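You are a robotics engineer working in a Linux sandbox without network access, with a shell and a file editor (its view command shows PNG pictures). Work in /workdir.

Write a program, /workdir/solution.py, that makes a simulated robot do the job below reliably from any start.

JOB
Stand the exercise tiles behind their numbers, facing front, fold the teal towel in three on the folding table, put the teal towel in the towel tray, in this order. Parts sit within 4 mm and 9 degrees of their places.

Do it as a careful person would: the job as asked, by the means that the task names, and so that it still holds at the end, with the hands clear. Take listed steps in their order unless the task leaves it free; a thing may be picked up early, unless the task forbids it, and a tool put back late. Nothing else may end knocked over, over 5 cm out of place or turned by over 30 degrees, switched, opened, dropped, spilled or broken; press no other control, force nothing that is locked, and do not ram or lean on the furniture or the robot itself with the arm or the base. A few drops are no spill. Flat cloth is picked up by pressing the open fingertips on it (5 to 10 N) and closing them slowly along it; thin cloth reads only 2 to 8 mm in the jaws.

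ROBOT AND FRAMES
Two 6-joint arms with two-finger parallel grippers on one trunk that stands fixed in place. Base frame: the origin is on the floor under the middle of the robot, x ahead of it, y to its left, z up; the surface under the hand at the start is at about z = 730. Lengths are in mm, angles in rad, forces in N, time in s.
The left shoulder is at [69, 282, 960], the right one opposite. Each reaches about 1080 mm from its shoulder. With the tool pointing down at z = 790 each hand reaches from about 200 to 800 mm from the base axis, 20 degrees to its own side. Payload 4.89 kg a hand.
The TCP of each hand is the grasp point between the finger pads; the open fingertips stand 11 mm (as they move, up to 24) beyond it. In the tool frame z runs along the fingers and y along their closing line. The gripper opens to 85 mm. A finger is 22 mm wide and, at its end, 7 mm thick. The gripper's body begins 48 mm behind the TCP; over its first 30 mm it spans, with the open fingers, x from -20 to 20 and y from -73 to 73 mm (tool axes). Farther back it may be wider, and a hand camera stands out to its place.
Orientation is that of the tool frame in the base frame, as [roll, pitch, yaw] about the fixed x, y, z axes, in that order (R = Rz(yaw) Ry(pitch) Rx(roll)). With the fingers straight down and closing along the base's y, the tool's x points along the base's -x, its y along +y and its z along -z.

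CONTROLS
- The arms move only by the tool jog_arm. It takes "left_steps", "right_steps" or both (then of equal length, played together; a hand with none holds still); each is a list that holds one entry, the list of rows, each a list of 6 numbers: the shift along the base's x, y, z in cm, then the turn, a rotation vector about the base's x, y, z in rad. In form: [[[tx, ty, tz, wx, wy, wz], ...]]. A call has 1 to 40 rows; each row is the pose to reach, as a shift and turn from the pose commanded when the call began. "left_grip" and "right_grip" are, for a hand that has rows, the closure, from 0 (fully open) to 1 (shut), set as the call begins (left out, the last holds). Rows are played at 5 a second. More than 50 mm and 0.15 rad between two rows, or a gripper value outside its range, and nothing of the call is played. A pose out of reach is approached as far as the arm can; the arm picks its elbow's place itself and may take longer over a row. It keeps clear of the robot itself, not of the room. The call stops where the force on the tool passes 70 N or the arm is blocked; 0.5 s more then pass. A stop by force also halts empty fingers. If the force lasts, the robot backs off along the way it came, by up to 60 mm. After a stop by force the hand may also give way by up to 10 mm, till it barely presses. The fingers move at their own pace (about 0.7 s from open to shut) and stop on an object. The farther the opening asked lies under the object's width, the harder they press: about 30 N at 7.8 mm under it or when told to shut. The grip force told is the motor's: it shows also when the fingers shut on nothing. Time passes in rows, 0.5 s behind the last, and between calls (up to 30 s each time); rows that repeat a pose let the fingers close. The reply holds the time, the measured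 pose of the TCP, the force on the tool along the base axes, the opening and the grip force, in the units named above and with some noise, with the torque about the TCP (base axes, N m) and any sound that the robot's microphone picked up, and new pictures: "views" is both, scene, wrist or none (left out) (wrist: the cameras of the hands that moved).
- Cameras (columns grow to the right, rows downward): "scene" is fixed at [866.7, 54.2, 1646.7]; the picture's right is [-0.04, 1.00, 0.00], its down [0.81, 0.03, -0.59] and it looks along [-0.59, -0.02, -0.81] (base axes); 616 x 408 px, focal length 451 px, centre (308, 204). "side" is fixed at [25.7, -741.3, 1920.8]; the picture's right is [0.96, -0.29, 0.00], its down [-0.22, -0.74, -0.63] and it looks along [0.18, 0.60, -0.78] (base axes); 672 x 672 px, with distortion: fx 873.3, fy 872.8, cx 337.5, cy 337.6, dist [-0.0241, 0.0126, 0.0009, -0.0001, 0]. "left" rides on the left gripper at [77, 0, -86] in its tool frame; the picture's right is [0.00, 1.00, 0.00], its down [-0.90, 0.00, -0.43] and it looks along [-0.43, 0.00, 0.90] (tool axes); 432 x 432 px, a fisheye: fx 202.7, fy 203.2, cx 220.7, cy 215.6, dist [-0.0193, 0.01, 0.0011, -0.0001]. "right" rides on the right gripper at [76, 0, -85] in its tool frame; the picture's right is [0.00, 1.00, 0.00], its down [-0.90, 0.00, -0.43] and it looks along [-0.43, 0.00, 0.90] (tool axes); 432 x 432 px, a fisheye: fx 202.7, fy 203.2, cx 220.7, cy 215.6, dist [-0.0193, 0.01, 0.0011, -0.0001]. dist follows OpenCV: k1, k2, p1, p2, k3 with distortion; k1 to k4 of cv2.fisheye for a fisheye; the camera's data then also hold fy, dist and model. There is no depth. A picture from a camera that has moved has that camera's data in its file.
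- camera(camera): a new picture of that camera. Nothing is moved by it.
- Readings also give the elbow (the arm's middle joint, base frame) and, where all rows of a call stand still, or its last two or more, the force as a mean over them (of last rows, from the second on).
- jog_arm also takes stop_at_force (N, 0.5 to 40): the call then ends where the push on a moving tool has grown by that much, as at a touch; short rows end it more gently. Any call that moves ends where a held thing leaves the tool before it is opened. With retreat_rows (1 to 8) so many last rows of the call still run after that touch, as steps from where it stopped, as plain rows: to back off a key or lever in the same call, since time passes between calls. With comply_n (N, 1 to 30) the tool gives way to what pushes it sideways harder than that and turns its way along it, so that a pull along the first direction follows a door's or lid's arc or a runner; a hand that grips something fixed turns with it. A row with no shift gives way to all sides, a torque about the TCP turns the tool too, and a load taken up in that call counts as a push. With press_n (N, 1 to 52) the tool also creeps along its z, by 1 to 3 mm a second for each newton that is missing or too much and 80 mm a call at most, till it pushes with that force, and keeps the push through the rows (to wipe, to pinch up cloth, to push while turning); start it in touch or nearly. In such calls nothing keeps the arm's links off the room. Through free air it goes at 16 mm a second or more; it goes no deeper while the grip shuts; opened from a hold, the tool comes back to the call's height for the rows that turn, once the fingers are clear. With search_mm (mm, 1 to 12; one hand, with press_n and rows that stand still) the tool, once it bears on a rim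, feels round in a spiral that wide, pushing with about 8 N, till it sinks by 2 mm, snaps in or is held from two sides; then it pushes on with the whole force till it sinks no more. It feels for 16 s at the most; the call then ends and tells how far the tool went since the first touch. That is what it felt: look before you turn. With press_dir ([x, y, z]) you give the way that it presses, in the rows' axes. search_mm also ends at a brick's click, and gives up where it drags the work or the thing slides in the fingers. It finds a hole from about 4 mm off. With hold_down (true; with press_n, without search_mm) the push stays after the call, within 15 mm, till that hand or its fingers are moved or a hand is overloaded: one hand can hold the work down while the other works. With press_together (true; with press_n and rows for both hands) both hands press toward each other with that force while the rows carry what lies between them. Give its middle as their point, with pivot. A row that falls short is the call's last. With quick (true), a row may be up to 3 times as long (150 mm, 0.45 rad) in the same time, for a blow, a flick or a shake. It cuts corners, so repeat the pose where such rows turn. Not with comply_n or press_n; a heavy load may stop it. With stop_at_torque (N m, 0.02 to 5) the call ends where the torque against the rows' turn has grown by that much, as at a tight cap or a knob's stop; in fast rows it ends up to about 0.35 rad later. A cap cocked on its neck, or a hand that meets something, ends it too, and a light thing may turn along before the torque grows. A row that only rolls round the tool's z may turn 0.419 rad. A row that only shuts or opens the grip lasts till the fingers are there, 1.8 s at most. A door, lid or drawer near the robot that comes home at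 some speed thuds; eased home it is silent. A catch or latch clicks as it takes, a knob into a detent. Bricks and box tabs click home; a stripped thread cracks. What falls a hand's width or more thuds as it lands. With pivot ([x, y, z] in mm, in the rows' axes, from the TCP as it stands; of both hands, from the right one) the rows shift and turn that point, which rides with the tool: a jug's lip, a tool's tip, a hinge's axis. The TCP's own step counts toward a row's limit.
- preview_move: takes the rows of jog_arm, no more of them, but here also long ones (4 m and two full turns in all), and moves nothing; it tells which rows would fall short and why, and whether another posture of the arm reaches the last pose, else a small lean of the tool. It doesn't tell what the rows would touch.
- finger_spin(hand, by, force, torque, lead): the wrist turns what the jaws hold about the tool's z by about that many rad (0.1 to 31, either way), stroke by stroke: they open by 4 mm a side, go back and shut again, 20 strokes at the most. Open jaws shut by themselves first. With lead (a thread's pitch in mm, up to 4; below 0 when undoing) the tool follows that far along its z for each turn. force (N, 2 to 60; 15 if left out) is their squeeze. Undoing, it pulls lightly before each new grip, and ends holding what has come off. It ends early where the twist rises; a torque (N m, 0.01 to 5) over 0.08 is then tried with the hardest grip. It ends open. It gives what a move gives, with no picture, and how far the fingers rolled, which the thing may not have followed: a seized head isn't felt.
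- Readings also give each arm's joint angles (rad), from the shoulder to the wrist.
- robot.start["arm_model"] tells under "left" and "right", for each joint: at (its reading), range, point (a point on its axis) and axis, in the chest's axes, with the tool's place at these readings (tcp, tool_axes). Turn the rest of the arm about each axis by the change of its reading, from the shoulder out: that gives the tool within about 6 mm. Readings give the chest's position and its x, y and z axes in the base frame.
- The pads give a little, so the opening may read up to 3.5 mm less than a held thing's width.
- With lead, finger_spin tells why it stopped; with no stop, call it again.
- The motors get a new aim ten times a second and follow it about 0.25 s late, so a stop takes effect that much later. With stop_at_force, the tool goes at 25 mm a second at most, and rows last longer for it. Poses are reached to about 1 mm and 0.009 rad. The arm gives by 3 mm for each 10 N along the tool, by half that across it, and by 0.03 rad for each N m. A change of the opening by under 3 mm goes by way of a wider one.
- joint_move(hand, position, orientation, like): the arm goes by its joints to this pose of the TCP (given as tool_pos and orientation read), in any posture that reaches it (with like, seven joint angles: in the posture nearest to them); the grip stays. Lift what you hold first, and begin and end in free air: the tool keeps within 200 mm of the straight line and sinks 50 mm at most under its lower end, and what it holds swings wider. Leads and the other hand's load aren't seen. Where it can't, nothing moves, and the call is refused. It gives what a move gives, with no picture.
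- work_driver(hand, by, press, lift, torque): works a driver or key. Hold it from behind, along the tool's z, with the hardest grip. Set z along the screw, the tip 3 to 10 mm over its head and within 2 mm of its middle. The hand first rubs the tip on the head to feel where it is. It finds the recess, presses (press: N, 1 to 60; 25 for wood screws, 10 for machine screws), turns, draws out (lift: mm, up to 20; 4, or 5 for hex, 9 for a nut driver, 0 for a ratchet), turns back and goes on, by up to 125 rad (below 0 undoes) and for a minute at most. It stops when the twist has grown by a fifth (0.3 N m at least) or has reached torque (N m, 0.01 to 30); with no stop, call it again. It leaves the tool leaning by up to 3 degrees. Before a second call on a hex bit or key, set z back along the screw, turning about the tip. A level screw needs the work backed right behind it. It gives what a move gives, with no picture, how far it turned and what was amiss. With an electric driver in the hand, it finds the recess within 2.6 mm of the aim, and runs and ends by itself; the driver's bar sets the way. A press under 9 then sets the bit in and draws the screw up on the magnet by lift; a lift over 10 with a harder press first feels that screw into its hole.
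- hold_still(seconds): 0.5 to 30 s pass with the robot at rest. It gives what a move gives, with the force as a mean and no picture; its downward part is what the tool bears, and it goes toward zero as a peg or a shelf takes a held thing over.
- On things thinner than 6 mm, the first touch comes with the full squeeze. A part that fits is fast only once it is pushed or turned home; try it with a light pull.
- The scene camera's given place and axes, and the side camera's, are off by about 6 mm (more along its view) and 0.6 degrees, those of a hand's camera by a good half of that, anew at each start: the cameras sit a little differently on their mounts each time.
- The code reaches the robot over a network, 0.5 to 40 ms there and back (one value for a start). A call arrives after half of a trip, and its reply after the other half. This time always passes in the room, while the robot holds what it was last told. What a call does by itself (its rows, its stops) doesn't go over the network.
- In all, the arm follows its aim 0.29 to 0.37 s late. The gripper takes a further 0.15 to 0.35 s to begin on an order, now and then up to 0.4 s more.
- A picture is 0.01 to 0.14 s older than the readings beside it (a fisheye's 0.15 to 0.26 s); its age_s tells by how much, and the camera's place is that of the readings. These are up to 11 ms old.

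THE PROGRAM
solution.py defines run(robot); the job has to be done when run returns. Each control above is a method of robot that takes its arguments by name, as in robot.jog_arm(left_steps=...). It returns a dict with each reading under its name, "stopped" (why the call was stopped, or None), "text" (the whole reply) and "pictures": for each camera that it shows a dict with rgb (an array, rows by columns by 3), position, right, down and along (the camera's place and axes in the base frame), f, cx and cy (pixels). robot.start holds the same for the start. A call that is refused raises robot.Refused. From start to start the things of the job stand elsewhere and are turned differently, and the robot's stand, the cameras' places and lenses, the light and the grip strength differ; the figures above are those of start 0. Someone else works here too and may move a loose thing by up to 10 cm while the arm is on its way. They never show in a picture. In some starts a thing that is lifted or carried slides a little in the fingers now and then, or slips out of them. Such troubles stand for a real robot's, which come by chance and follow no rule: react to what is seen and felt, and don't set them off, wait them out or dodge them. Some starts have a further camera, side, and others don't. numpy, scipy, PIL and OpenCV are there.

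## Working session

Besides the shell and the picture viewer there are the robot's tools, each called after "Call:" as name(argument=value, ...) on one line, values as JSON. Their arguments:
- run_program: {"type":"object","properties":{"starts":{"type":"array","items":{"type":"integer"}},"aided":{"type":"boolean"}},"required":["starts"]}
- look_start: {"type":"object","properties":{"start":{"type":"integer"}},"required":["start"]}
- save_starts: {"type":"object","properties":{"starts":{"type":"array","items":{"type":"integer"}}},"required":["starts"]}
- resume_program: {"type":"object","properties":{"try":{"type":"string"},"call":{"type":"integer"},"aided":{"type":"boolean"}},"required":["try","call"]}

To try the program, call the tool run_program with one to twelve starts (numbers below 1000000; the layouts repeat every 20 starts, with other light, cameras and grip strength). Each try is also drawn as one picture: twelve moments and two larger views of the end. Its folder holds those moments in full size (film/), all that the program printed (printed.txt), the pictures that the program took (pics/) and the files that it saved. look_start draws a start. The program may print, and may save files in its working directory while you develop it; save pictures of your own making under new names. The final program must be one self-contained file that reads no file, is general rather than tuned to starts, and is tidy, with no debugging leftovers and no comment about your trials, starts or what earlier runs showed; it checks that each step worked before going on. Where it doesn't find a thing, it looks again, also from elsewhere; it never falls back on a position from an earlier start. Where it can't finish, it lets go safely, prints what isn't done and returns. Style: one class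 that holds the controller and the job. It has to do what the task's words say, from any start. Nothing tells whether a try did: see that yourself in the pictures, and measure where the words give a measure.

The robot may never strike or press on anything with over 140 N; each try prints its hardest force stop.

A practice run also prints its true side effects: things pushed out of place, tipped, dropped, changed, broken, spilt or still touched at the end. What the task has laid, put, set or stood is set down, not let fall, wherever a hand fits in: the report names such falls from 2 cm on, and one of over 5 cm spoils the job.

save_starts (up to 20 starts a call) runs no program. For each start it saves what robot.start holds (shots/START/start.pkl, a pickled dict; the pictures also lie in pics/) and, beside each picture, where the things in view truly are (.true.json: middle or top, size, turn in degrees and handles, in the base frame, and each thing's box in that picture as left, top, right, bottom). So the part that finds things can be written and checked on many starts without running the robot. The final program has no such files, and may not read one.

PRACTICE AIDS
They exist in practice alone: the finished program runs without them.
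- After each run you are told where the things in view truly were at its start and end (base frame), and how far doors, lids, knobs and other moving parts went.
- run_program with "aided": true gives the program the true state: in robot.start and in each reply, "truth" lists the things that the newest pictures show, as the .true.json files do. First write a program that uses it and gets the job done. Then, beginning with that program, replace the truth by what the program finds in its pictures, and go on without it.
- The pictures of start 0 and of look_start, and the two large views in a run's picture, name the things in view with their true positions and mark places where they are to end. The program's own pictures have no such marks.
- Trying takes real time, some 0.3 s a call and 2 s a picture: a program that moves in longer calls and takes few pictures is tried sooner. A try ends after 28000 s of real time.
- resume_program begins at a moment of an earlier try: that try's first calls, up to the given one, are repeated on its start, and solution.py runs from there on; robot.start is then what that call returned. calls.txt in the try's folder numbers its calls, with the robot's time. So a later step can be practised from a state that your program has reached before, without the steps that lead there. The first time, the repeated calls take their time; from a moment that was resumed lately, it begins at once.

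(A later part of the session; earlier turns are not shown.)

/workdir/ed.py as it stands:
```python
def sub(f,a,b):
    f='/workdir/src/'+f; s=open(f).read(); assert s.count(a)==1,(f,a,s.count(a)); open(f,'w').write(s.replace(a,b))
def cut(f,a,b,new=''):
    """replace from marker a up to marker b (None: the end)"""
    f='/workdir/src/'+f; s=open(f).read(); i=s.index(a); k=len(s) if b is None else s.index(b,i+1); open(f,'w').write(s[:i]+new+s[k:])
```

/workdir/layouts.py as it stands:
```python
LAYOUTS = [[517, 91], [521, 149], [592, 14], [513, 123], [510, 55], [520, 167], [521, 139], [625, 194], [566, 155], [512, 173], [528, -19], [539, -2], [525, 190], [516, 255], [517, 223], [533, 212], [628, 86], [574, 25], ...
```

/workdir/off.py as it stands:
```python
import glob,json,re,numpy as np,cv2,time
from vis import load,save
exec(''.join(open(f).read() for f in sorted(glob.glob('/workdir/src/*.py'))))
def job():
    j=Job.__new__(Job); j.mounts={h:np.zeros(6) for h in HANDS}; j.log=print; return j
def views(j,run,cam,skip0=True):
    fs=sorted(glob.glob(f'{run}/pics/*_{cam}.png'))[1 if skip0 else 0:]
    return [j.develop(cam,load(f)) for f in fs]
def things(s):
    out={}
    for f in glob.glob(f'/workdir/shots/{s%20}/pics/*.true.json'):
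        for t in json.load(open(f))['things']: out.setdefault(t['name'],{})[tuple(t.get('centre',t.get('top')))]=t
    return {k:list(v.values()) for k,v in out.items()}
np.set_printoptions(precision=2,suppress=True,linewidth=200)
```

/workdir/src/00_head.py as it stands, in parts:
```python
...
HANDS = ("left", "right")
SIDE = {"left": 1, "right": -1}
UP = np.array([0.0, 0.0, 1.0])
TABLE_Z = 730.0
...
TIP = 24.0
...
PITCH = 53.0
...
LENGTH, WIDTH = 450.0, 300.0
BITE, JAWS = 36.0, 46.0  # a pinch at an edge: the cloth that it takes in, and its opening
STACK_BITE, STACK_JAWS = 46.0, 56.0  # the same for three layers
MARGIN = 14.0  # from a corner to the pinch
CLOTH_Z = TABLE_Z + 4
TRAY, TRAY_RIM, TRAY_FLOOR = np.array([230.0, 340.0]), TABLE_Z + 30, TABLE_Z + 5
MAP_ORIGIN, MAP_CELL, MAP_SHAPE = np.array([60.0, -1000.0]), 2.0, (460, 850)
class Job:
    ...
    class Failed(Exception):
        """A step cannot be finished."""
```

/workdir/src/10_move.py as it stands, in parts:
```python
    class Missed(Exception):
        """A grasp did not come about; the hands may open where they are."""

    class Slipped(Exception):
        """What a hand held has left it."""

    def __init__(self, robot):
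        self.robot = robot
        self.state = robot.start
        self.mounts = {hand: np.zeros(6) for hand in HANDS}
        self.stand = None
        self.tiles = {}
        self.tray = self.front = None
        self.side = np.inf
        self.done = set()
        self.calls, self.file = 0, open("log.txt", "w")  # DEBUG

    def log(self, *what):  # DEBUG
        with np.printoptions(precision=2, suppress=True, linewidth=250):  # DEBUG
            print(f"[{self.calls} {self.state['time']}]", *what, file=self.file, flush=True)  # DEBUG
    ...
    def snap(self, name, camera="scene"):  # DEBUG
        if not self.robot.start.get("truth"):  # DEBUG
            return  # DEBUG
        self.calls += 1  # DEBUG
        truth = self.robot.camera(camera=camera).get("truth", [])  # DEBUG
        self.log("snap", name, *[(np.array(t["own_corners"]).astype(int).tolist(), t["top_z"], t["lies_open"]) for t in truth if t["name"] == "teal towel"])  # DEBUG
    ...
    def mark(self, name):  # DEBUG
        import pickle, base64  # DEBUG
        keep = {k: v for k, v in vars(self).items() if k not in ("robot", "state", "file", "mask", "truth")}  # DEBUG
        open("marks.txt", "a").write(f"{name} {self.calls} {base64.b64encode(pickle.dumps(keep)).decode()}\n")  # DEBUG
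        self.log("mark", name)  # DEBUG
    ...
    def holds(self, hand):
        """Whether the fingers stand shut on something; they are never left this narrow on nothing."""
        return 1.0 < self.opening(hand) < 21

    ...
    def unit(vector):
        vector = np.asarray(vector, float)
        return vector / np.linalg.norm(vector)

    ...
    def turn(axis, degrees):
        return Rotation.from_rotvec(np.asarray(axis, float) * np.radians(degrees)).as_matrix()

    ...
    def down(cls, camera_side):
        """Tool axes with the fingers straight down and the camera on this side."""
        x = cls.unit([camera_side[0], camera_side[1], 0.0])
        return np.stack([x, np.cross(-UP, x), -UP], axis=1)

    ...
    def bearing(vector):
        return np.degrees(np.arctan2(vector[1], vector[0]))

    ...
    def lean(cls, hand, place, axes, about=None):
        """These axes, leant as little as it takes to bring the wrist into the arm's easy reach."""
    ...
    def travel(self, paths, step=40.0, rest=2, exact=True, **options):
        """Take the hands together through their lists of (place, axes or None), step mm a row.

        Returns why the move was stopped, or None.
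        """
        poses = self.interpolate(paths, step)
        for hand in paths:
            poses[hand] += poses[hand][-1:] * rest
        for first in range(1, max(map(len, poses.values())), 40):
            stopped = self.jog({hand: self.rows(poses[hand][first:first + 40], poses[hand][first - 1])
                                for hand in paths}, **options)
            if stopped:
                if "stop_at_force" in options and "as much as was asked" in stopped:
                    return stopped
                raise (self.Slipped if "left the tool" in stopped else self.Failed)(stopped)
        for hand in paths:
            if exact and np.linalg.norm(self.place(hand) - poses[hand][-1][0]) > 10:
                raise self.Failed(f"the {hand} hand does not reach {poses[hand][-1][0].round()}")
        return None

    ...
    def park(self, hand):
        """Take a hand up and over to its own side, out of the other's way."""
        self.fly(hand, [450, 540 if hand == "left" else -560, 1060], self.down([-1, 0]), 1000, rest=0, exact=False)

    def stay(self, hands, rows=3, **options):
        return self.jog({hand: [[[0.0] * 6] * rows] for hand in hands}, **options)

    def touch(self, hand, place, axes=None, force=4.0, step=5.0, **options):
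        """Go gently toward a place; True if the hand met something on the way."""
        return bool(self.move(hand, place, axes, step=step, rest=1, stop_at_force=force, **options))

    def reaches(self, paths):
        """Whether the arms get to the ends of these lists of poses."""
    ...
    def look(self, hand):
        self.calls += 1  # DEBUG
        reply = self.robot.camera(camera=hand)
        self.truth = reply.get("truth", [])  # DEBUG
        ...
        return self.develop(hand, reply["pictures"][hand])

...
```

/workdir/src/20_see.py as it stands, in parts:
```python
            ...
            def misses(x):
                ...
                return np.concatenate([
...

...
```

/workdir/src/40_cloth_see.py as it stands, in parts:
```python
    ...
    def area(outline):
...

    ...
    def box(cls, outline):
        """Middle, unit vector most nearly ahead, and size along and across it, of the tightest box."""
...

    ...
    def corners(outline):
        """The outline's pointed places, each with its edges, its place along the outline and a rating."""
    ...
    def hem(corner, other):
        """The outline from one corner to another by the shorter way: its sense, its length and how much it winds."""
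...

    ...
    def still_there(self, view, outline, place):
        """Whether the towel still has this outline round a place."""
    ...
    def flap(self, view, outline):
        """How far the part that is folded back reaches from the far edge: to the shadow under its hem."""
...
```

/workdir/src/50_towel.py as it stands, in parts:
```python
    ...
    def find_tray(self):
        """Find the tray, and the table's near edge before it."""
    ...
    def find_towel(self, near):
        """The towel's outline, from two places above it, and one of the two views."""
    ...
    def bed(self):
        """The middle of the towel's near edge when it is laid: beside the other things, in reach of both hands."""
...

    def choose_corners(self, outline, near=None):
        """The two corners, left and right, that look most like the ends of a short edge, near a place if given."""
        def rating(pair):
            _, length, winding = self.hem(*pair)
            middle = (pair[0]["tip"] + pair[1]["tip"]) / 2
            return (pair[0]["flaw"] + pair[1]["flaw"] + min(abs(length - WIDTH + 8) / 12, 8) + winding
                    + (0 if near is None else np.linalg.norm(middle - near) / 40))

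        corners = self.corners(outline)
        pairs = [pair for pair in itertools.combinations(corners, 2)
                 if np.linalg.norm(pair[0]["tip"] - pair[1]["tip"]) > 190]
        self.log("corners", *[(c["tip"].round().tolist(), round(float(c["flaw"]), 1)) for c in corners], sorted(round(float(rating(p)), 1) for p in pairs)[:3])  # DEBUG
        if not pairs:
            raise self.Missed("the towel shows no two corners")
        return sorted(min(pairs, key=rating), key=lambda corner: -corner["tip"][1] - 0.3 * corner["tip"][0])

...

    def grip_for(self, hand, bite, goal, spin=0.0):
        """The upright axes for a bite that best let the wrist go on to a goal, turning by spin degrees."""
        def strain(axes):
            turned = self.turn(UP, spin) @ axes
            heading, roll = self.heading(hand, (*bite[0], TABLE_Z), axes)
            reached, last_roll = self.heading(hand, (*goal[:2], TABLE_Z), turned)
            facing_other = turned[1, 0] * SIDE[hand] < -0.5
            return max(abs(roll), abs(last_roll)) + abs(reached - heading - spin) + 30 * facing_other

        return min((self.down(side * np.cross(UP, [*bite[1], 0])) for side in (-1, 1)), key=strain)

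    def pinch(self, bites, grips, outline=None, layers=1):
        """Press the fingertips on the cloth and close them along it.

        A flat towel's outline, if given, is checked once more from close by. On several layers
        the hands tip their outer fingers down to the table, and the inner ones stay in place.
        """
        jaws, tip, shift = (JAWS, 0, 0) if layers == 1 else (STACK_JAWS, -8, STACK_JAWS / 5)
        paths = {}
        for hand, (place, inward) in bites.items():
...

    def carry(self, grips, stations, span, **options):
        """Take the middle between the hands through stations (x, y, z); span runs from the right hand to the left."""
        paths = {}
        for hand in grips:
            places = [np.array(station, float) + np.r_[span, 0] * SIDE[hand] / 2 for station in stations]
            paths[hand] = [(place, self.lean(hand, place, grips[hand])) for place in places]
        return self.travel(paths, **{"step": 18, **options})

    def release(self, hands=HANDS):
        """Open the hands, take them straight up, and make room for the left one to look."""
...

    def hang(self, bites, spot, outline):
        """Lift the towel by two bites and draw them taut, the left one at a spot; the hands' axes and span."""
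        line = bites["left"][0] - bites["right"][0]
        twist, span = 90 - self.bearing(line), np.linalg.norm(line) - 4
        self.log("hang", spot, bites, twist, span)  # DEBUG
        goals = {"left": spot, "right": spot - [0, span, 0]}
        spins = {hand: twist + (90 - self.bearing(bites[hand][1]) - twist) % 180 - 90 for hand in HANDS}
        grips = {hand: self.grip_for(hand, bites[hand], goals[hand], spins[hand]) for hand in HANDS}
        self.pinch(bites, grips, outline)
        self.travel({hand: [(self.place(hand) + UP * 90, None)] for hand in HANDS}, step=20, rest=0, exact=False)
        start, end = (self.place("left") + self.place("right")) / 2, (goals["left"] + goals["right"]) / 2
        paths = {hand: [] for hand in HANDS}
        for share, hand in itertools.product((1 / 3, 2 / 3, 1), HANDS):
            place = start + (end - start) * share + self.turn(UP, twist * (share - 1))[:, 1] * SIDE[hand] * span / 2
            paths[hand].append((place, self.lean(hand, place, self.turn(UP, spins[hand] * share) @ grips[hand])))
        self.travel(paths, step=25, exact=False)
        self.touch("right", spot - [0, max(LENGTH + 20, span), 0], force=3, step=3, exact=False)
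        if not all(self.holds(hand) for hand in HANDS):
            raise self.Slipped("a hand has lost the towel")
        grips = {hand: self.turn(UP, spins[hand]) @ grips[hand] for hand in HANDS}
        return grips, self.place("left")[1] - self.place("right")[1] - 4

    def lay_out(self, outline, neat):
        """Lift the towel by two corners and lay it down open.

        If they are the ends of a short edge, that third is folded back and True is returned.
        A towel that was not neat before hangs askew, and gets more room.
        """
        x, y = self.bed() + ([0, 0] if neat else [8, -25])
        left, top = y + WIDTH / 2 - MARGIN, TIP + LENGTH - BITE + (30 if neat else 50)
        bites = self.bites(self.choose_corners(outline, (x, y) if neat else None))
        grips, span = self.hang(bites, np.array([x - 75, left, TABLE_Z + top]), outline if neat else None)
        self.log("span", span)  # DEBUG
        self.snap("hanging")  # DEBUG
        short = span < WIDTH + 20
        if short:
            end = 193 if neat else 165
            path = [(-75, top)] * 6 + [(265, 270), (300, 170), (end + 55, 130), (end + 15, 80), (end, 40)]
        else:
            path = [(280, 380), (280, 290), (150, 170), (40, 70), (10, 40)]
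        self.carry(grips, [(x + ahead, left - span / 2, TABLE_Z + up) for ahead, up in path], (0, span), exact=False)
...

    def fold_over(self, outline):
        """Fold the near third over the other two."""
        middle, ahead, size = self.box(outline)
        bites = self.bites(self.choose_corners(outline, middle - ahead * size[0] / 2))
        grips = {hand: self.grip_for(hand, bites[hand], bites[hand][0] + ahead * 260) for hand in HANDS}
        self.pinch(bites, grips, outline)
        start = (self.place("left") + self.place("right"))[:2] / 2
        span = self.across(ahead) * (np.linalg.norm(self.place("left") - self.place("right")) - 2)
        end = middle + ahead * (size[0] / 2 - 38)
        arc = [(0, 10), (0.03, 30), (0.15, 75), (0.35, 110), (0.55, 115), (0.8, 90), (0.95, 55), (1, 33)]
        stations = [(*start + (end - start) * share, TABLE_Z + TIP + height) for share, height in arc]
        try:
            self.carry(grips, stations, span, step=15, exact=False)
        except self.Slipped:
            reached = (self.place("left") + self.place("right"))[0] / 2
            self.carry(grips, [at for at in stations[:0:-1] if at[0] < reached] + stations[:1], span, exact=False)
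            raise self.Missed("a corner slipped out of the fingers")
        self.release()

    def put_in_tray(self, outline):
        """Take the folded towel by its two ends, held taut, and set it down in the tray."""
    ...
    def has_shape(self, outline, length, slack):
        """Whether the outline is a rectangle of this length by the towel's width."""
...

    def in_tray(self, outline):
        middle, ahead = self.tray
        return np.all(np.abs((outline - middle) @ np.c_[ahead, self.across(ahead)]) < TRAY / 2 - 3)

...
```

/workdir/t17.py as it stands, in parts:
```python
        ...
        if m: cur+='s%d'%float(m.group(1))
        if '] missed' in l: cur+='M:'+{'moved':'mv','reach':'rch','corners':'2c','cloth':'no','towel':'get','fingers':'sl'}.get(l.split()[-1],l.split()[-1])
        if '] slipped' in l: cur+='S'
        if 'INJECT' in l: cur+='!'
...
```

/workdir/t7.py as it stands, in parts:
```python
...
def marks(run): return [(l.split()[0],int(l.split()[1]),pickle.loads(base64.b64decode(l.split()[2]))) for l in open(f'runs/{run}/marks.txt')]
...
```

View /workdir/pics/m.png

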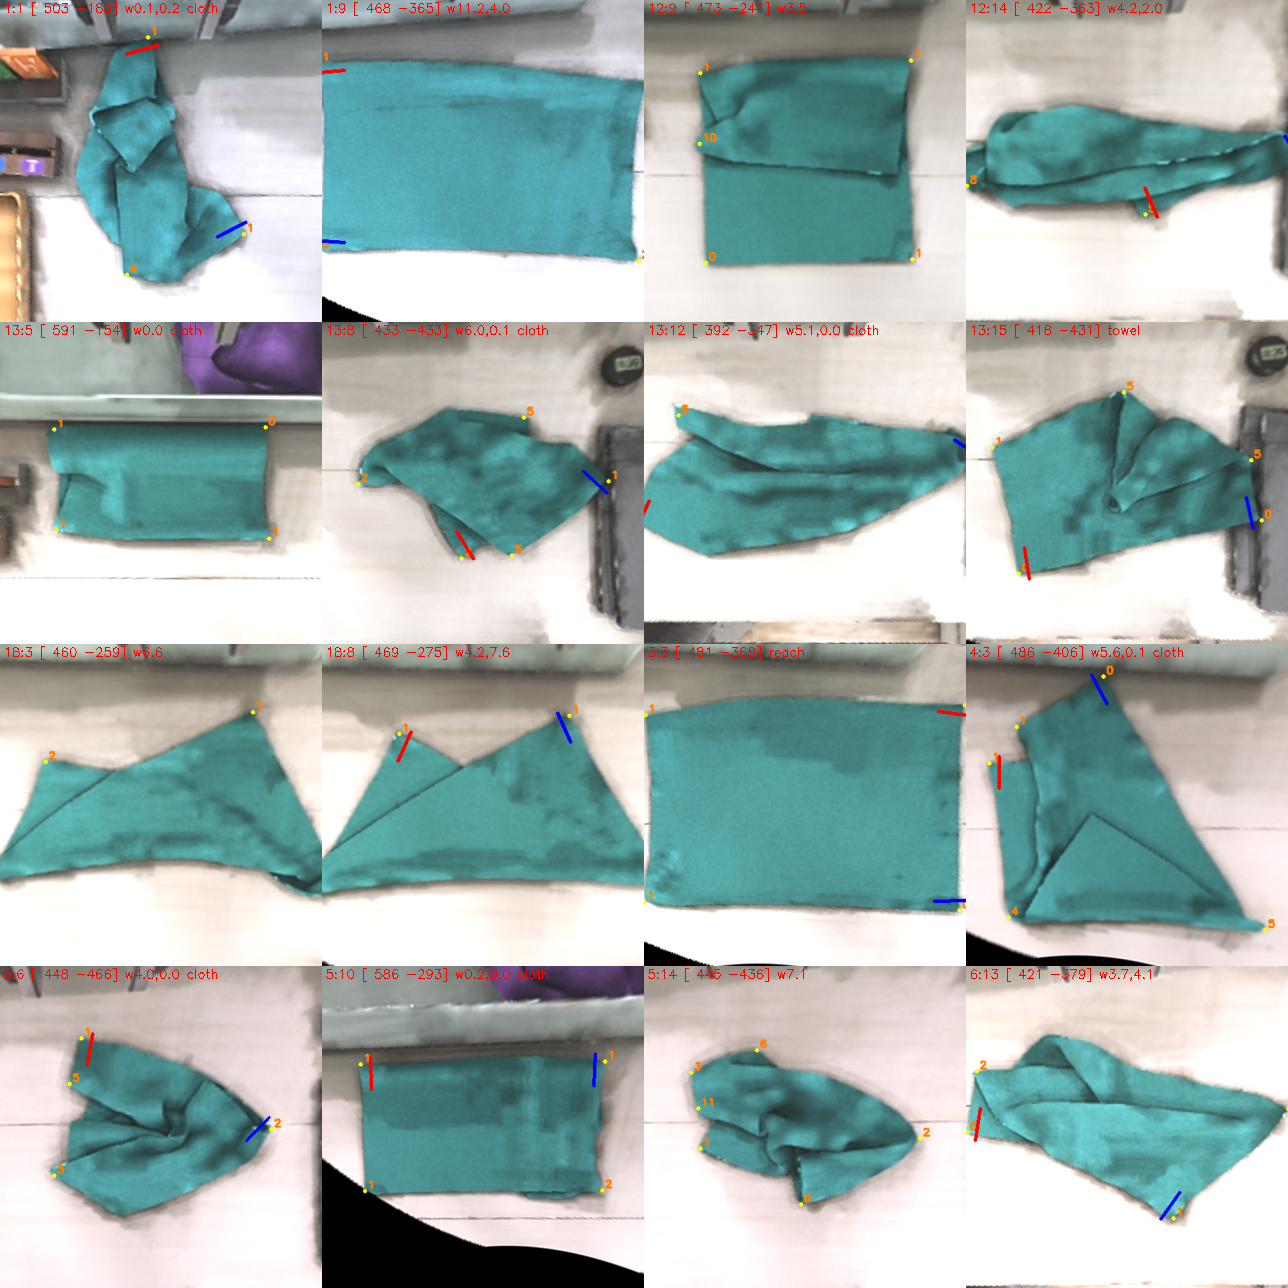

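```bash
cd /workdir && cat > t24.py <<'E'
from t7 import *
import ast,sys
def states(pats):
    S=[]
    for d in sorted(sum((glob.glob('runs/'+p) for p in pats),[])):
        r=d.split('/')[1]; M={m[0]:m[2] for m in marks(r)}; T=None; last=None
        for l in open(d+'/log.txt'):
            m=re.search(r'snap released \((\[\[.*?\]\])',l)
            if m: T=np.array(ast.literal_eval(m.group(1)))[:,:2]
            m=re.search(r'STEP (\d+) folds (\d)',l)
            if m and T is not None and m.group(2)=='0':
                if last is None or np.abs(T-last).max()>12: S.append((r,int(m.group(1)),M['step'+m.group(1)],T))
                last=T
    return S
def kind(pair,T):
    i=[np.argmin(np.linalg.norm(T-c['tip'],axis=1)) if np.linalg.norm(T-c['tip'],axis=1).min()<28 else -1 for c in pair]
    if -1 in i: return 'one' if max(i)>=0 else 'none'
    return {(0,1):'short',(2,3):'short',(1,2):'long',(0,3):'long'}.get(tuple(sorted(i)),'diag')
if __name__=='__main__':
    j=job(); S=states(sys.argv[1:]); print(len(S)); D=[]
    for r,k,K,T in S:
        C=j.corners(K['o']); P=[p for p in itertools.combinations(C,2) if np.linalg.norm(p[0]['tip']-p[1]['tip'])>150]
        rows=[]
        for p in P:
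            _,length,wind=j.hem(*p); ch=np.linalg.norm(p[0]['tip']-p[1]['tip'])
            rows.append((kind(p,T),p[0]['flaw']+p[1]['flaw'],length,wind,ch))
        if rows: D.append(rows)
    val=dict(short=1,long=.7,diag=.35,one=.2,none=0)
    print('best possible',np.mean([max(val[x[0]] for x in R) for R in D]),sum(any(x[0]=='short' for x in R) for R in D),len(D))
    from collections import Counter
    out=[]
    for wf,ww,cap,lng,mc in itertools.product((.5,1,2),(0,1,2,4),(3,5,8),(0,1),(150,190)):
        pick=[min([x for x in R if x[4]>mc] or R,key=lambda x:wf*x[1]+ww*x[3]+min(abs(x[2]-292)/12,cap,(abs(x[2]-440)/12+2) if lng else 99))[0] for R in D]
        out.append((round(np.mean([val[p] for p in pick]),3),wf,ww,cap,lng,mc,dict(Counter(pick))))
    for o in sorted(out,key=lambda o:-o[0])[:8]: print(o)
    print([o for o in out if o[1:6]==(1,1,8,0,190)])
    for kd in val:
        A=np.array([x[1:] for R in D for x in R if x[0]==kd]); print(kd,len(A),np.percentile(A,[10,50,90],axis=0).T.round(1).tolist())
E
python3 t24.py '027_*'
```

```text
153
best possible 0.734640522875817 87 153
(np.float64(0.517), 0.5, 0, 8, 0, 190, {'one': 43, 'short': 60, 'none': 30, 'long': 10, 'diag': 10})
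(np.float64(0.516), 0.5, 0, 8, 0, 150, {'one': 43, 'short': 62, 'none': 31, 'diag': 10, 'long': 7})
(np.float64(0.514), 0.5, 0, 3, 0, 150, {'one': 47, 'short': 58, 'none': 25, 'long': 9, 'diag': 14})
(np.float64(0.514), 0.5, 0, 3, 1, 150, {'one': 47, 'short': 58, 'none': 25, 'long': 9, 'diag': 14})
(np.float64(0.514), 0.5, 0, 8, 1, 190, {'one': 44, 'short': 58, 'none': 30, 'long': 13, 'diag': 8})
(np.float64(0.513), 0.5, 0, 5, 1, 150, {'one': 43, 'short': 59, 'none': 31, 'long': 11, 'diag': 9})
(np.float64(0.512), 0.5, 0, 5, 1, 190, {'one': 44, 'short': 58, 'none': 30, 'long': 12, 'diag': 9})
(np.float64(0.51), 0.5, 0, 8, 1, 150, {'one': 44, 'short': 58, 'none': 31, 'long': 12, 'diag': 8})
[(np.float64(0.466), 1, 1, 8, 0, 190, {'one': 43, 'short': 54, 'none': 39, 'long': 8, 'diag': 9})]
short 99 [[0.6, 1.8, 5.6], [235.6, 288.0, 294.0], [1.0, 1.9, 3.3], [204.4, 287.2, 295.7]]
long 91 [[1.1, 3.2, 7.9], [202.0, 448.0, 532.0], [1.4, 2.9, 5.4], [189.7, 425.5, 456.6]]
diag 98 [[1.2, 3.7, 8.6], [312.0, 525.0, 717.2], [3.2, 5.4, 7.3], [273.6, 446.6, 536.8]]
one 477 [[0.9, 3.3, 8.8], [197.2, 392.0, 572.8], [1.3, 4.2, 6.7], [187.5, 322.5, 460.7]]
none 223 [[1.2, 4.8, 10.0], [202.0, 316.0, 496.0], [1.1, 3.5, 7.1], [187.4, 300.4, 403.4]]
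```

```bash
cd /workdir && for r in 3 13 18 5 12; do awk -v r=$r '/STEP/{s=$4} /snap pinched/{w=last} /INJECT/{inj=NR} /\] slipped/{ if(NR-inj>8){print r,"step",s,"|",substr(w,1,130),"|",substr(last,1,200)}} /jog/{last=$0}' runs/027_start$r/log.txt | sed 's/F\[[^]]*\]//g; s/  */ /g'; done; grep -h -B1 "do not get" runs/027_start{12,13}/log.txt | grep jog | sed 's/F\[[^]]*\]//g; s/  */ /g' | cut -c1-260; tail -5 runs/027_start4/log.txt | sed 's/F\[[^]]*\]//g; s/  */ /g'| cut -c1-250
```

```text
3 step 4 | [112 241.9] jog r [ 590. -169.7 757.6] w3.5 g5.9 | [115 243.9] jog r [ 589.7 -170.4 783.6] w0.2 g20.2 stopped in row 3 (right hand): the held thing left the tool; the commanded pose is now the measured one
13 step 4 | [122 262.1] jog r [636.4 -67.2 768.7] w5.1 g3.5 | [125 265.4] jog r [636.9 -67. 937. ] w0.0 g15.8 stopped in row 9 (right hand): the held thing left the tool; the commanded pose is now the measured one
13 step 13 | [319 637.7] jog l [ 339.7 -109.6 757. ] w7.2 g6.0 r [ 442.3 -578.1 763.8] w2.7 g20.2 | [322 642.1] jog l [ 307.8 -84.1 1026.1] w4.7 g19.8 r [ 362. -558.1 1030.4] w0.0 g15.9 stopped in row 11 (right hand): the held thing left the tool; the commande
13 step 17 | [395 775.2] jog r [ 386.3 -595.1 784.3] w2.7 g20.1 | [398 778.5] jog r [ 384.9 -593.1 957.8] w0.1 g16.1 stopped in row 9 (right hand): the held thing left the tool; the commanded pose is now the measured one
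13 step 18 | [418 818.9] jog r [ 297.1 -346.3 758.6] w4.5 g6.0 | [421 822.2] jog r [ 296.7 -346.8 934.6] w0.0 g16.6 stopped in row 9 (right hand): the held thing left the tool; the commanded pose is now the measured one
18 step 15 | [326 729.6] jog r [ 593.5 -379.6 757.3] w4.9 g26.8 | [376 807.9] jog r [ 326.1 -408.7 761.2] w0.0 g21.4 stopped in row 1 (right hand): the held thing left the tool; the commanded pose is now the measured one
5 step 17 | [396 826.0] jog r [ 553.7 -489.3 757.4] w3.9 g5.7 | [399 828.2] jog r [ 554.1 -487.3 812.3] w0.0 g31.6 stopped in row 5 (right hand): the held thing left the tool; the commanded pose is now the measured one
12 step 12 | [311 668.1] jog r [365.8 -82.1 757.6] w4.0 g8.8 | [314 671.7] jog r [365.1 -81.9 991.3] w0.1 g25.6 stopped in row 12 (right hand): the held thing left the tool; the commanded pose is now the measured one
[380 808.0] jog l [665.5 -21.4 833.5] w48.4 g6.1 r [ 464.2 -136.1 824.4] w46.2 g0.0 
[360 720.8] jog l [ 309.3 -291.1 944.1] w45.9 g0.2 r [ 374.3 -609.8 930.1] w45.5 g0.1 left hand out of reach, approached as far as the arm can: row 1 (row 1: the arm would meet the other arm; short by 31.0 mm and 0.017 rad) right hand out of reach, approached 
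[375 741.1] jog l [ 308.6 -286.3 944.3] w45.9 g0.1 r [ 371.1 -609.8 933.4] w45.5 g0.0 left hand out of reach, approached as far as the arm can: row 1 (row 1: the arm would meet the other arm; short by 30.0 mm and 0.0 rad) right hand out of reach, approached as
[406 872.3] jog l [ 300.1 -243.3 1138.5] w12.4 g26.5 r [ 300.1 -661.8 1133.5] w3.0 g29.5 left hand out of reach, approached as far as the arm can: row 8 (row 8: the arm would meet the other arm; short by 5.0 mm and 0.0 rad) stops so far: 1
[407 873.2] jog l [ 300.2 -243.3 1138.4] w12.4 g26.4 r [ 300.6 -662.7 1128.4] w3.0 g30.1 left hand out of reach, approached as far as the arm can: row 1 (row 1: the arm would meet the other arm; short by 5.0 mm and 0.0 rad) stops so far: 1
[408 874.1] jog l [ 300.3 -243.3 1137.4] w12.4 g26.3 r [ 300.4 -662.7 1127.1] w3.0 g29.5 stopped in row 2 (left hand): the arm was blocked (arm near the other arm); the commanded pose is now the measured one stops so far: 2
[409 877.0] jog r [ 450.1 -559.5 1061.6] w3.0 g29.8 stops so far: 2
[410 879.3] jog l [ 351.2 24.8 1110.1] w6.0 g21.3 stopped in row 9 (right hand): the held thing left the tool; the commanded pose is now the measured one stops so far: 2
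```

```bash
cd /workdir && python3 - <<'E'
from ed import *
F='50_towel.py'
sub('00_head.py','''    class Slipped(Exception):''','''    class Unreachable(Missed):
        """A grasp was not tried, as there is no room for it."""

    class Slipped(Exception):''')
sub('00_head.py','''        self.side = np.inf
''','''        self.side = np.inf
        self.misses = []
''')
sub('00_head.py','''TRAY, TRAY_RIM''','''HEAP, OPENED, ONE_FOLD, FOLDED = range(4)
FREE_DEPTH, FREE_WIDTH = 465.0, 690.0  # the clear part of the table, from its near edge and from the tray
TRAY, TRAY_RIM''')
cut(F,'    def choose_corners','    def grip_for','''    def corner_pairs(self, outline, near=None):
        """Pairs of corners, left and right; first those most like the ends of a short edge, near a place if given."""
        def rating(pair):
            _, length, winding = self.hem(*pair)
            middle, line = (pair[0]["tip"] + pair[1]["tip"]) / 2, pair[0]["tip"] - pair[1]["tip"]
            return (pair[0]["flaw"] + pair[1]["flaw"] + min(abs(length - WIDTH + 8) / 12, 8) + winding
                    + (line @ [0.3, 1] < 0) + (0 if near is None else np.linalg.norm(middle - near) / 40))

        corners = self.corners(outline)
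        pairs = [(left, right) for left, right in itertools.permutations(corners, 2)
                 if np.linalg.norm(left["tip"] - right["tip"]) > 190 and self.unit(left["tip"] - right["tip"])[1] > -0.4]
        self.log("corners", *[(c["tip"].round().tolist(), round(float(c["flaw"]), 1)) for c in corners], sorted(round(float(rating(p)), 1) for p in pairs)[:3])  # DEBUG
        return sorted(pairs, key=rating)

    def bite(self, corner, edge):
        """Where to pinch one of a corner's two edges, short of the table's own, and the way into the cloth there."""
        along, across = corner["edges"][edge], corner["edges"][1 - edge]
        inward = self.unit(across - along * (across @ along))
        place = corner["tip"] + along * MARGIN + inward * (BITE - JAWS / 2)
        overhang = self.front + 14 + abs(inward[0]) * JAWS / 2 - place[0]
        return place + along * np.clip(overhang / max(along[0], 0.3), 0, 90), inward

    def bites(self, pair):
        """For each hand, its bite on the edge between two corners."""
        return {hand: self.bite(corner, self.hem(corner, other)[0])
                for hand, corner, other in zip(HANDS, pair, pair[::-1])}

    def past_rim(self, points):
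        """How far outside the tray's rim these points lie."""
        middle, ahead = self.tray
        return np.max(np.abs((points - middle) @ np.c_[ahead, self.across(ahead)]) - TRAY / 2, axis=1)

    def has_room(self, place, inward):
        """Whether a hand can pinch here: clear of all other things, and not where it has twice got no cloth."""
        fingers, body = (place + np.outer([-half, 0, half], inward) for half in (JAWS / 2, 60))
        along, back = ((body - self.stand[0][:2]) @ self.stand[1][:2, :2]).T
        return ((np.all(self.past_rim(fingers) > 20) or np.all(self.past_rim(fingers) < -28))
                and not np.any((np.abs(along) < 3.5 * PITCH + 25) & (back > -50))
                and self.front + 8 < fingers[:, 0].min() and body[:, 0].max() + 20 < self.front + FREE_DEPTH
                and fingers[:, 1].min() > self.tray[0][1] - TRAY[1] / 2 - FREE_WIDTH
                and sum(np.linalg.norm(place - miss) < 18 for miss in self.misses) < 2)

''')
cut(F,'    def pinch','    def carry','''    def pinch(self, bites, grips, outline, layers=1, onward=None):
        """Press the fingertips on the cloth and close them along it, if the towel still has this outline.

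        On several layers the hands tip their outer fingers down to the table, and the inner
        ones stay in place. Poses that the hands are to go on to have to be in reach as well.
        """
        jaws, tip, shift = (JAWS, 0, 0) if layers == 1 else (STACK_JAWS, -8, STACK_JAWS / 5)
        paths = {}
        for hand, (place, inward) in bites.items():
            middle, inward = np.array([*place, TABLE_Z + TIP]), np.r_[inward, 0]
            axes = self.lean(hand, middle, self.turn(np.cross(UP, inward), tip) @ grips[hand], inward)
            paths[hand] = [(middle + UP * height, axes) for height in (190, 70, 10)]
        if not all(self.has_room(*bite) for bite in bites.values()): self.log("no room")  # DEBUG
        if not (all(self.has_room(*bite) for bite in bites.values()) and self.reaches(paths)
                and (onward is None or self.reaches({hand: paths[hand] + onward[hand] for hand in bites}))):
            raise self.Unreachable("the towel lies out of the hands' reach")
        self.misses += [place for place, _ in bites.values()]
        self.travel({hand: path[:1] for hand, path in paths.items()}, rest=0, opening=jaws, exact=False)
        self.travel({hand: path[1:2] for hand, path in paths.items()}, rest=3, exact=False)
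        if any(np.linalg.norm(self.place(hand) - path[1][0]) > 10 for hand, path in paths.items()):
            raise self.Missed("the hands do not get to the towel")
        if "left" in bites and not self.still_there(self.look("left"), outline, bites["left"][0]):
            raise self.Missed("the towel has moved")
        self.travel({hand: path[2:] for hand, path in paths.items()}, step=6, stop_at_force=10, exact=False)
        if any(self.place(hand)[2] > path[2][0][2] + 35 for hand, path in paths.items()):
            raise self.Missed("something is in the hands' way")
        press = dict(press_n=7, press_dir=[0, 0, -1])
        self.stay(bites, 10, **press)
        for opening in (jaws / 2, 0):
            self.travel({hand: [(self.place(hand) + np.r_[bites[hand][1], 0] * shift, None)] for hand in bites},
                        step=6, opening=opening, exact=False, **press)
        self.snap("pinched")  # DEBUG
        self.misses[-len(bites):] = [place for hand, (place, _) in bites.items() if not self.holds(hand)]
        if not all(self.holds(hand) for hand in bites):
            raise self.Missed("the fingers got no cloth")

''')
cut(F,'    def hang','    def fold_over','''    def hang(self, bites, spot, outline):
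        """Lift the towel by two bites and draw them taut, the left one at a spot; the hands' axes and span.

        A long span is drawn out farther ahead, where the arms have room for it.
        """
        line, ahead = bites["left"][0] - bites["right"][0], np.array([180.0, 0, 0])
        twist, span = -self.bearing([line[1], -line[0]]), np.linalg.norm(line) - 4
        self.log("hang", spot, bites, twist, span)  # DEBUG
        start = np.r_[bites["right"][0] + line / 2, TABLE_Z + TIP + 90]
        end = spot - [0, span / 2, 0] + ahead * (span > SHORT_SPAN)
        grips, hung, paths = {}, {}, {}
        for hand, bite in bites.items():
            spin, arm = twist + (90 - self.bearing(bite[1]) - twist) % 180 - 90, np.array([0, SIDE[hand] * span / 2, 0])
            grips[hand], paths[hand] = self.grip_for(hand, bite, end + arm, spin), []
            for share in (0, 1 / 3, 2 / 3, 1):
                place = start + (end - start) * share + self.turn(UP, twist * (share - 1)) @ arm
                hung[hand] = self.turn(UP, spin * share) @ grips[hand]
                paths[hand].append((place, self.lean(hand, place, hung[hand])))
        self.pinch(bites, grips, outline, onward=paths)
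        self.travel({hand: [(self.place(hand) + UP * 90, None)] for hand in HANDS}, step=20, rest=0, exact=False)
        self.travel({hand: path[1:] for hand, path in paths.items()}, step=25, exact=False)
        if span > SHORT_SPAN or not self.touch("right", spot - [0, SHORT_SPAN + 5, 0], force=3, step=3, exact=False):
            span = max(span, SHORT_SPAN)
            self.carry(hung, [spot + ahead - [0, span / 2, 0]], (0, span), step=25, exact=False)
            self.touch("right", spot + ahead - [0, max(LENGTH + 20, span), 0], force=3, step=3, exact=False)
        if not all(self.holds(hand) for hand in HANDS):
            raise self.Slipped("a hand has lost the towel")
        return hung, self.place("left")[1] - self.place("right")[1] - 4

    def lay_out(self, outline, neat):
        """Lift the towel by two corners and lay it down open; the stage that this should bring it to.

        If they are the ends of a short edge, that third is folded back. A towel that was
        not neat before hangs askew, and gets more room.
        """
        x, y = self.bed() + ([0, 0] if neat else [8, -25])
        left, top = y + WIDTH / 2 - MARGIN, TIP + LENGTH - BITE + (30 if neat else 50)
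        for pair in self.corner_pairs(outline, (x, y) if neat else None)[:6]:
            with contextlib.suppress(self.Unreachable):
                grips, span = self.hang(self.bites(pair), np.array([x - 75, left, TABLE_Z + top]), outline)
                break
        else:
            return self.fetch(outline)
        self.log("span", span)  # DEBUG
        self.snap("hanging")  # DEBUG
        if span < SHORT_SPAN - 5:
            end, stage = (193, ONE_FOLD) if neat else (165, OPENED)
            path = [(-75, top)] * 6 + [(265, 270), (300, 170), (end + 55, 130), (end + 15, 80), (end, 40)]
        else:
            path, stage = [(250, 400), (250, 290), (120, 170), (15, 70), (-15, 40)], HEAP
        self.carry(grips, [(x + ahead, left - span / 2, TABLE_Z + up) for ahead, up in path], (0, span), exact=False)
        self.release()
        return stage

    def draw_out(self, hand):
        """Lay down a towel that hangs from one hand, drawn out along the clear part of the table."""
        x, y = self.bed()
        self.park("left" if hand == "right" else "right")
        if hand == "right":
            end = max(y - 330, self.tray[0][1] - TRAY[1] / 2 - FREE_WIDTH + 70)
            path = [(x + 80, end + 480, 600), (x + 80, end + 480, 560), (x + 80, end, 40)]
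        else:
            path = [(x + 190, y + 20, 560), (x + 190, y + 20, 440), (x - 40, y + 90, 40)]
        path.insert(0, (*self.place(hand)[:2], max(self.place(hand)[2] - TABLE_Z, 560)))
        self.carry({hand: self.down([-1, 0])}, np.add(path, UP * TABLE_Z), (0, 0), step=25, exact=False)
        self.release([hand])

    def fetch(self, outline):
        """Lift the towel with one hand, by a corner if it can, so that it falls open, and lay it down."""
        corners = sorted(self.corners(outline), key=lambda corner: corner["flaw"])
        bites = [self.bite(corner, edge) for corner in corners if corner["flaw"] < 6 for edge in (0, 1)]
        middle = outline.mean(0)
        bites += [(place, np.array([0.0, 1.0])) for place in [middle, *(middle + outline[::len(outline) // 8]) / 2]
                  if cv2.pointPolygonTest(outline.astype(np.float32), place.tolist(), True) > JAWS / 2]
        for hand, other in (HANDS[::-1], HANDS):
            self.park(other)
            for bite in bites:
                self.log("fetch", hand, bite)  # DEBUG
                with contextlib.suppress(self.Unreachable):
                    self.pinch({hand: bite}, {hand: self.grip_for(hand, bite, bite[0])}, outline)
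                    self.draw_out(hand)
                    return HEAP
        raise self.Failed("the towel lies out of the hands' reach")

''')
sub(F,'''        bites = self.bites(self.choose_corners(outline, middle - ahead * size[0] / 2))
''','''        bites = self.bites(self.corner_pairs(outline, middle - ahead * size[0] / 2)[0])
''')
sub(F,'''            raise self.Missed("a corner slipped out of the fingers")
        self.release()
''','''            raise self.Missed("a corner slipped out of the fingers")
        self.release()
        return FOLDED
''')
sub('00_head.py','''MARGIN = 14.0''','''SHORT_SPAN = WIDTH + 20  # hands that get farther apart hold more than a short edge
MARGIN = 14.0''')
cut(F,'    def in_tray',None,'''    def stage_seen(self, aim, outline, view, slack):
        """How far the towel has got: to the stage that the last move aimed at, or to an earlier one."""
        if aim == FOLDED:
            return FOLDED if self.has_shape(outline, LENGTH / 3 + 5, slack + 6) else HEAP
        if (aim == ONE_FOLD and self.has_shape(outline, LENGTH * 2 / 3 + 8, slack)
                and self.box(outline)[2][0] + self.flap(view, outline) > LENGTH + 5 - slack):
            return ONE_FOLD
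        return OPENED if aim != HEAP and self.area(outline) > 0.52 * LENGTH * WIDTH else HEAP

    def stow_towel(self):
        """Fold the towel and put it in the tray, looking after each move at what it has brought about.

        A towel that gets no further, or lies unfolded on the tray, is shaken out from one hand.
        """
        self.find_tray()
        stage, effort, slack, expected = HEAP, 0, 8, self.bed() + [30, 100]
        for attempt in range(40):
            outline, view = self.find_towel(expected)
            stage, expected = self.stage_seen(stage, outline, view, slack), self.bed() + [WIDTH / 2, 0]
            self.o = outline; self.mark(f"step{attempt}")  # DEBUG
            self.log("STEP", attempt, "stage", stage, "effort", effort, "slack", slack)  # DEBUG
            self.done.discard("fold")
            if stage == FOLDED:
                self.done.add("fold")
                self.find_tray()
                if np.all(self.past_rim(outline) < -3):
                    return
            roomy = stage != HEAP or self.area(outline) > 0.52 * LENGTH * WIDTH
            effort += 1 if roomy else 2
            try:
                if effort > (6 + 3 * stage if roomy else 6) + 2 * roomy or (stage != FOLDED and np.any(self.past_rim(outline) < -10)):
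                    stage, effort = self.fetch(outline), 0
                elif stage == FOLDED:
                    self.put_in_tray(outline)
                    expected = self.tray[0]
                elif stage == ONE_FOLD:
                    stage = self.fold_over(outline)
                else:
                    slack = min(slack + 1.5 * stage, 20)
                    stage = self.lay_out(outline, neat=stage == OPENED)
            except self.Missed as trouble:
                self.log("missed", trouble)  # DEBUG
                self.release()
            except (self.Slipped, self.Blocked) as trouble:
                self.log("slipped", trouble)  # DEBUG
                self.let_down()
                stage = HEAP
        raise self.Failed("the towel does not come to lie as it should")

    def let_down(self):
        """Lay down what is left in the hands, from one of them."""
        for hand, other in (HANDS[::-1], HANDS):
            if self.holds(hand):
                self.stay([other], 4, opening=34)
                with contextlib.suppress(self.Slipped):
                    return self.draw_out(hand)
        return self.release()
''')
sub('00_head.py','''    class Missed(Exception):''','''    class Blocked(Failed):
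        """A move was stopped or fell short."""

    class Missed(Exception):''')
sub('10_move.py','''else self.Failed)(stopped)''','''else self.Blocked)(stopped)''')
sub('10_move.py','''raise self.Failed(f"the {hand} hand does not reach''','''raise self.Blocked(f"the {hand} hand does not reach''')
E
sed -i "s/'fingers':'sl'}/'fingers':'sl','way':'way'}/; s/        if '\] slipped' in l: cur+='S'/        if '] slipped' in l: cur+='B' if 'blocked' in l or 'not reach' in l or 'force' in l else 'S'\n        if '] fetch' in l and 'f' not in cur: cur+='f'/" t17.py
cat layouts.py plans.py inj.py > /tmp/x.py; ./build.sh /tmp/x.py; python3 - <<'E'
import numpy as np
b=lambda v:np.degrees(np.arctan2(v[1],v[0]))
for line in ([0,1],[1,1],[1,0],[-1,-.2],[-1,1]): print(90-b(line), -b([line[1],-line[0]]))
E
```

```text
0.0 -0.0
45.0 45.0
90.0 90.0
258.69006752597977 -101.30993247402021
-45.0 -45.0Traceback (most recent call last):
  File "<stdin>", line 3, in <module>
  File "/workdir/ed.py", line 2, in sub
    f='/workdir/src/'+f; s=open(f).read(); assert s.count(a)==1,(f,a,s.count(a)); open(f,'w').write(s.replace(a,b))
                                                  ^^^^^^^^^^^^^
AssertionError: ('/workdir/src/00_head.py', '    class Slipped(Exception):', 0)
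```

```bash
cd /workdir && grep -n "class Slipped\|self.side = np.inf\|^TRAY, TRAY_RIM\|^MARGIN" src/*.py; ls /tmp/bash_jobs.*/ | tail -3; diff -rq src keep/src_034
```

```text
src/00_head.py:50:MARGIN = 14.0  # from a corner to the pinch
src/00_head.py:52:TRAY, TRAY_RIM, TRAY_FLOOR = np.array([230.0, 340.0]), TABLE_Z + 30, TABLE_Z + 5
src/10_move.py:4:    class Slipped(Exception):
src/10_move.py:14:        self.side = np.inf
558bb018cb40
```

```bash
cd /workdir; diff -rq src keep/src_034; tail -8 src/00_head.py; head -8 src/10_move.py; grep -n "def \|^class" src/40_cloth_see.py | tail -3; grep -n "    def " src/50_towel.py | cut -c1-50 | tr '\n' ' '; grep -c "way" t17.py
```

```text
class Job:
    """The robot's controller and the job that it does."""

    class Failed(Exception):
        """A step cannot be finished."""

    class Missed(Exception):
        """A grasp did not come about; the hands may open where they are."""

    class Slipped(Exception):
        """What a hand held has left it."""

    def __init__(self, robot):
        self.robot = robot
84:    def flap(self, view, outline):
95:    def spot_tray(self, view):
106:    def spot_front(self, view):
3:    def look_down(self, spot): 6:    def find_tray(self): 24:    def find_towel(self, near): 39:    def bed(self): 44:    def choose_corners(self, outline, near=None 46:        def rating(pair): 60:    def bites(self, pair): 72:    def grip_for(self, hand, bite, goal, spin=0 74:        def strain(axes): 83:    def pinch(self, bites, grips, outline=None, 114:    def carry(self, grips, stations, span, **o 122:    def release(self, hands=HANDS): 130:    def hang(self, bites, spot, outline): 152:    def lay_out(self, outline, neat): 174:    def draw_out(self, hand): 187:    def fetch(self, outline, choice): 200: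    def fold_over(self, outline): 219:    def put_in_tray(self, outline): 245:    def has_shape(self, outline, length, slack 251:    def in_tray(self, outline): 255:    def stow_towel(self): 295:    def let_down(self): 1
```

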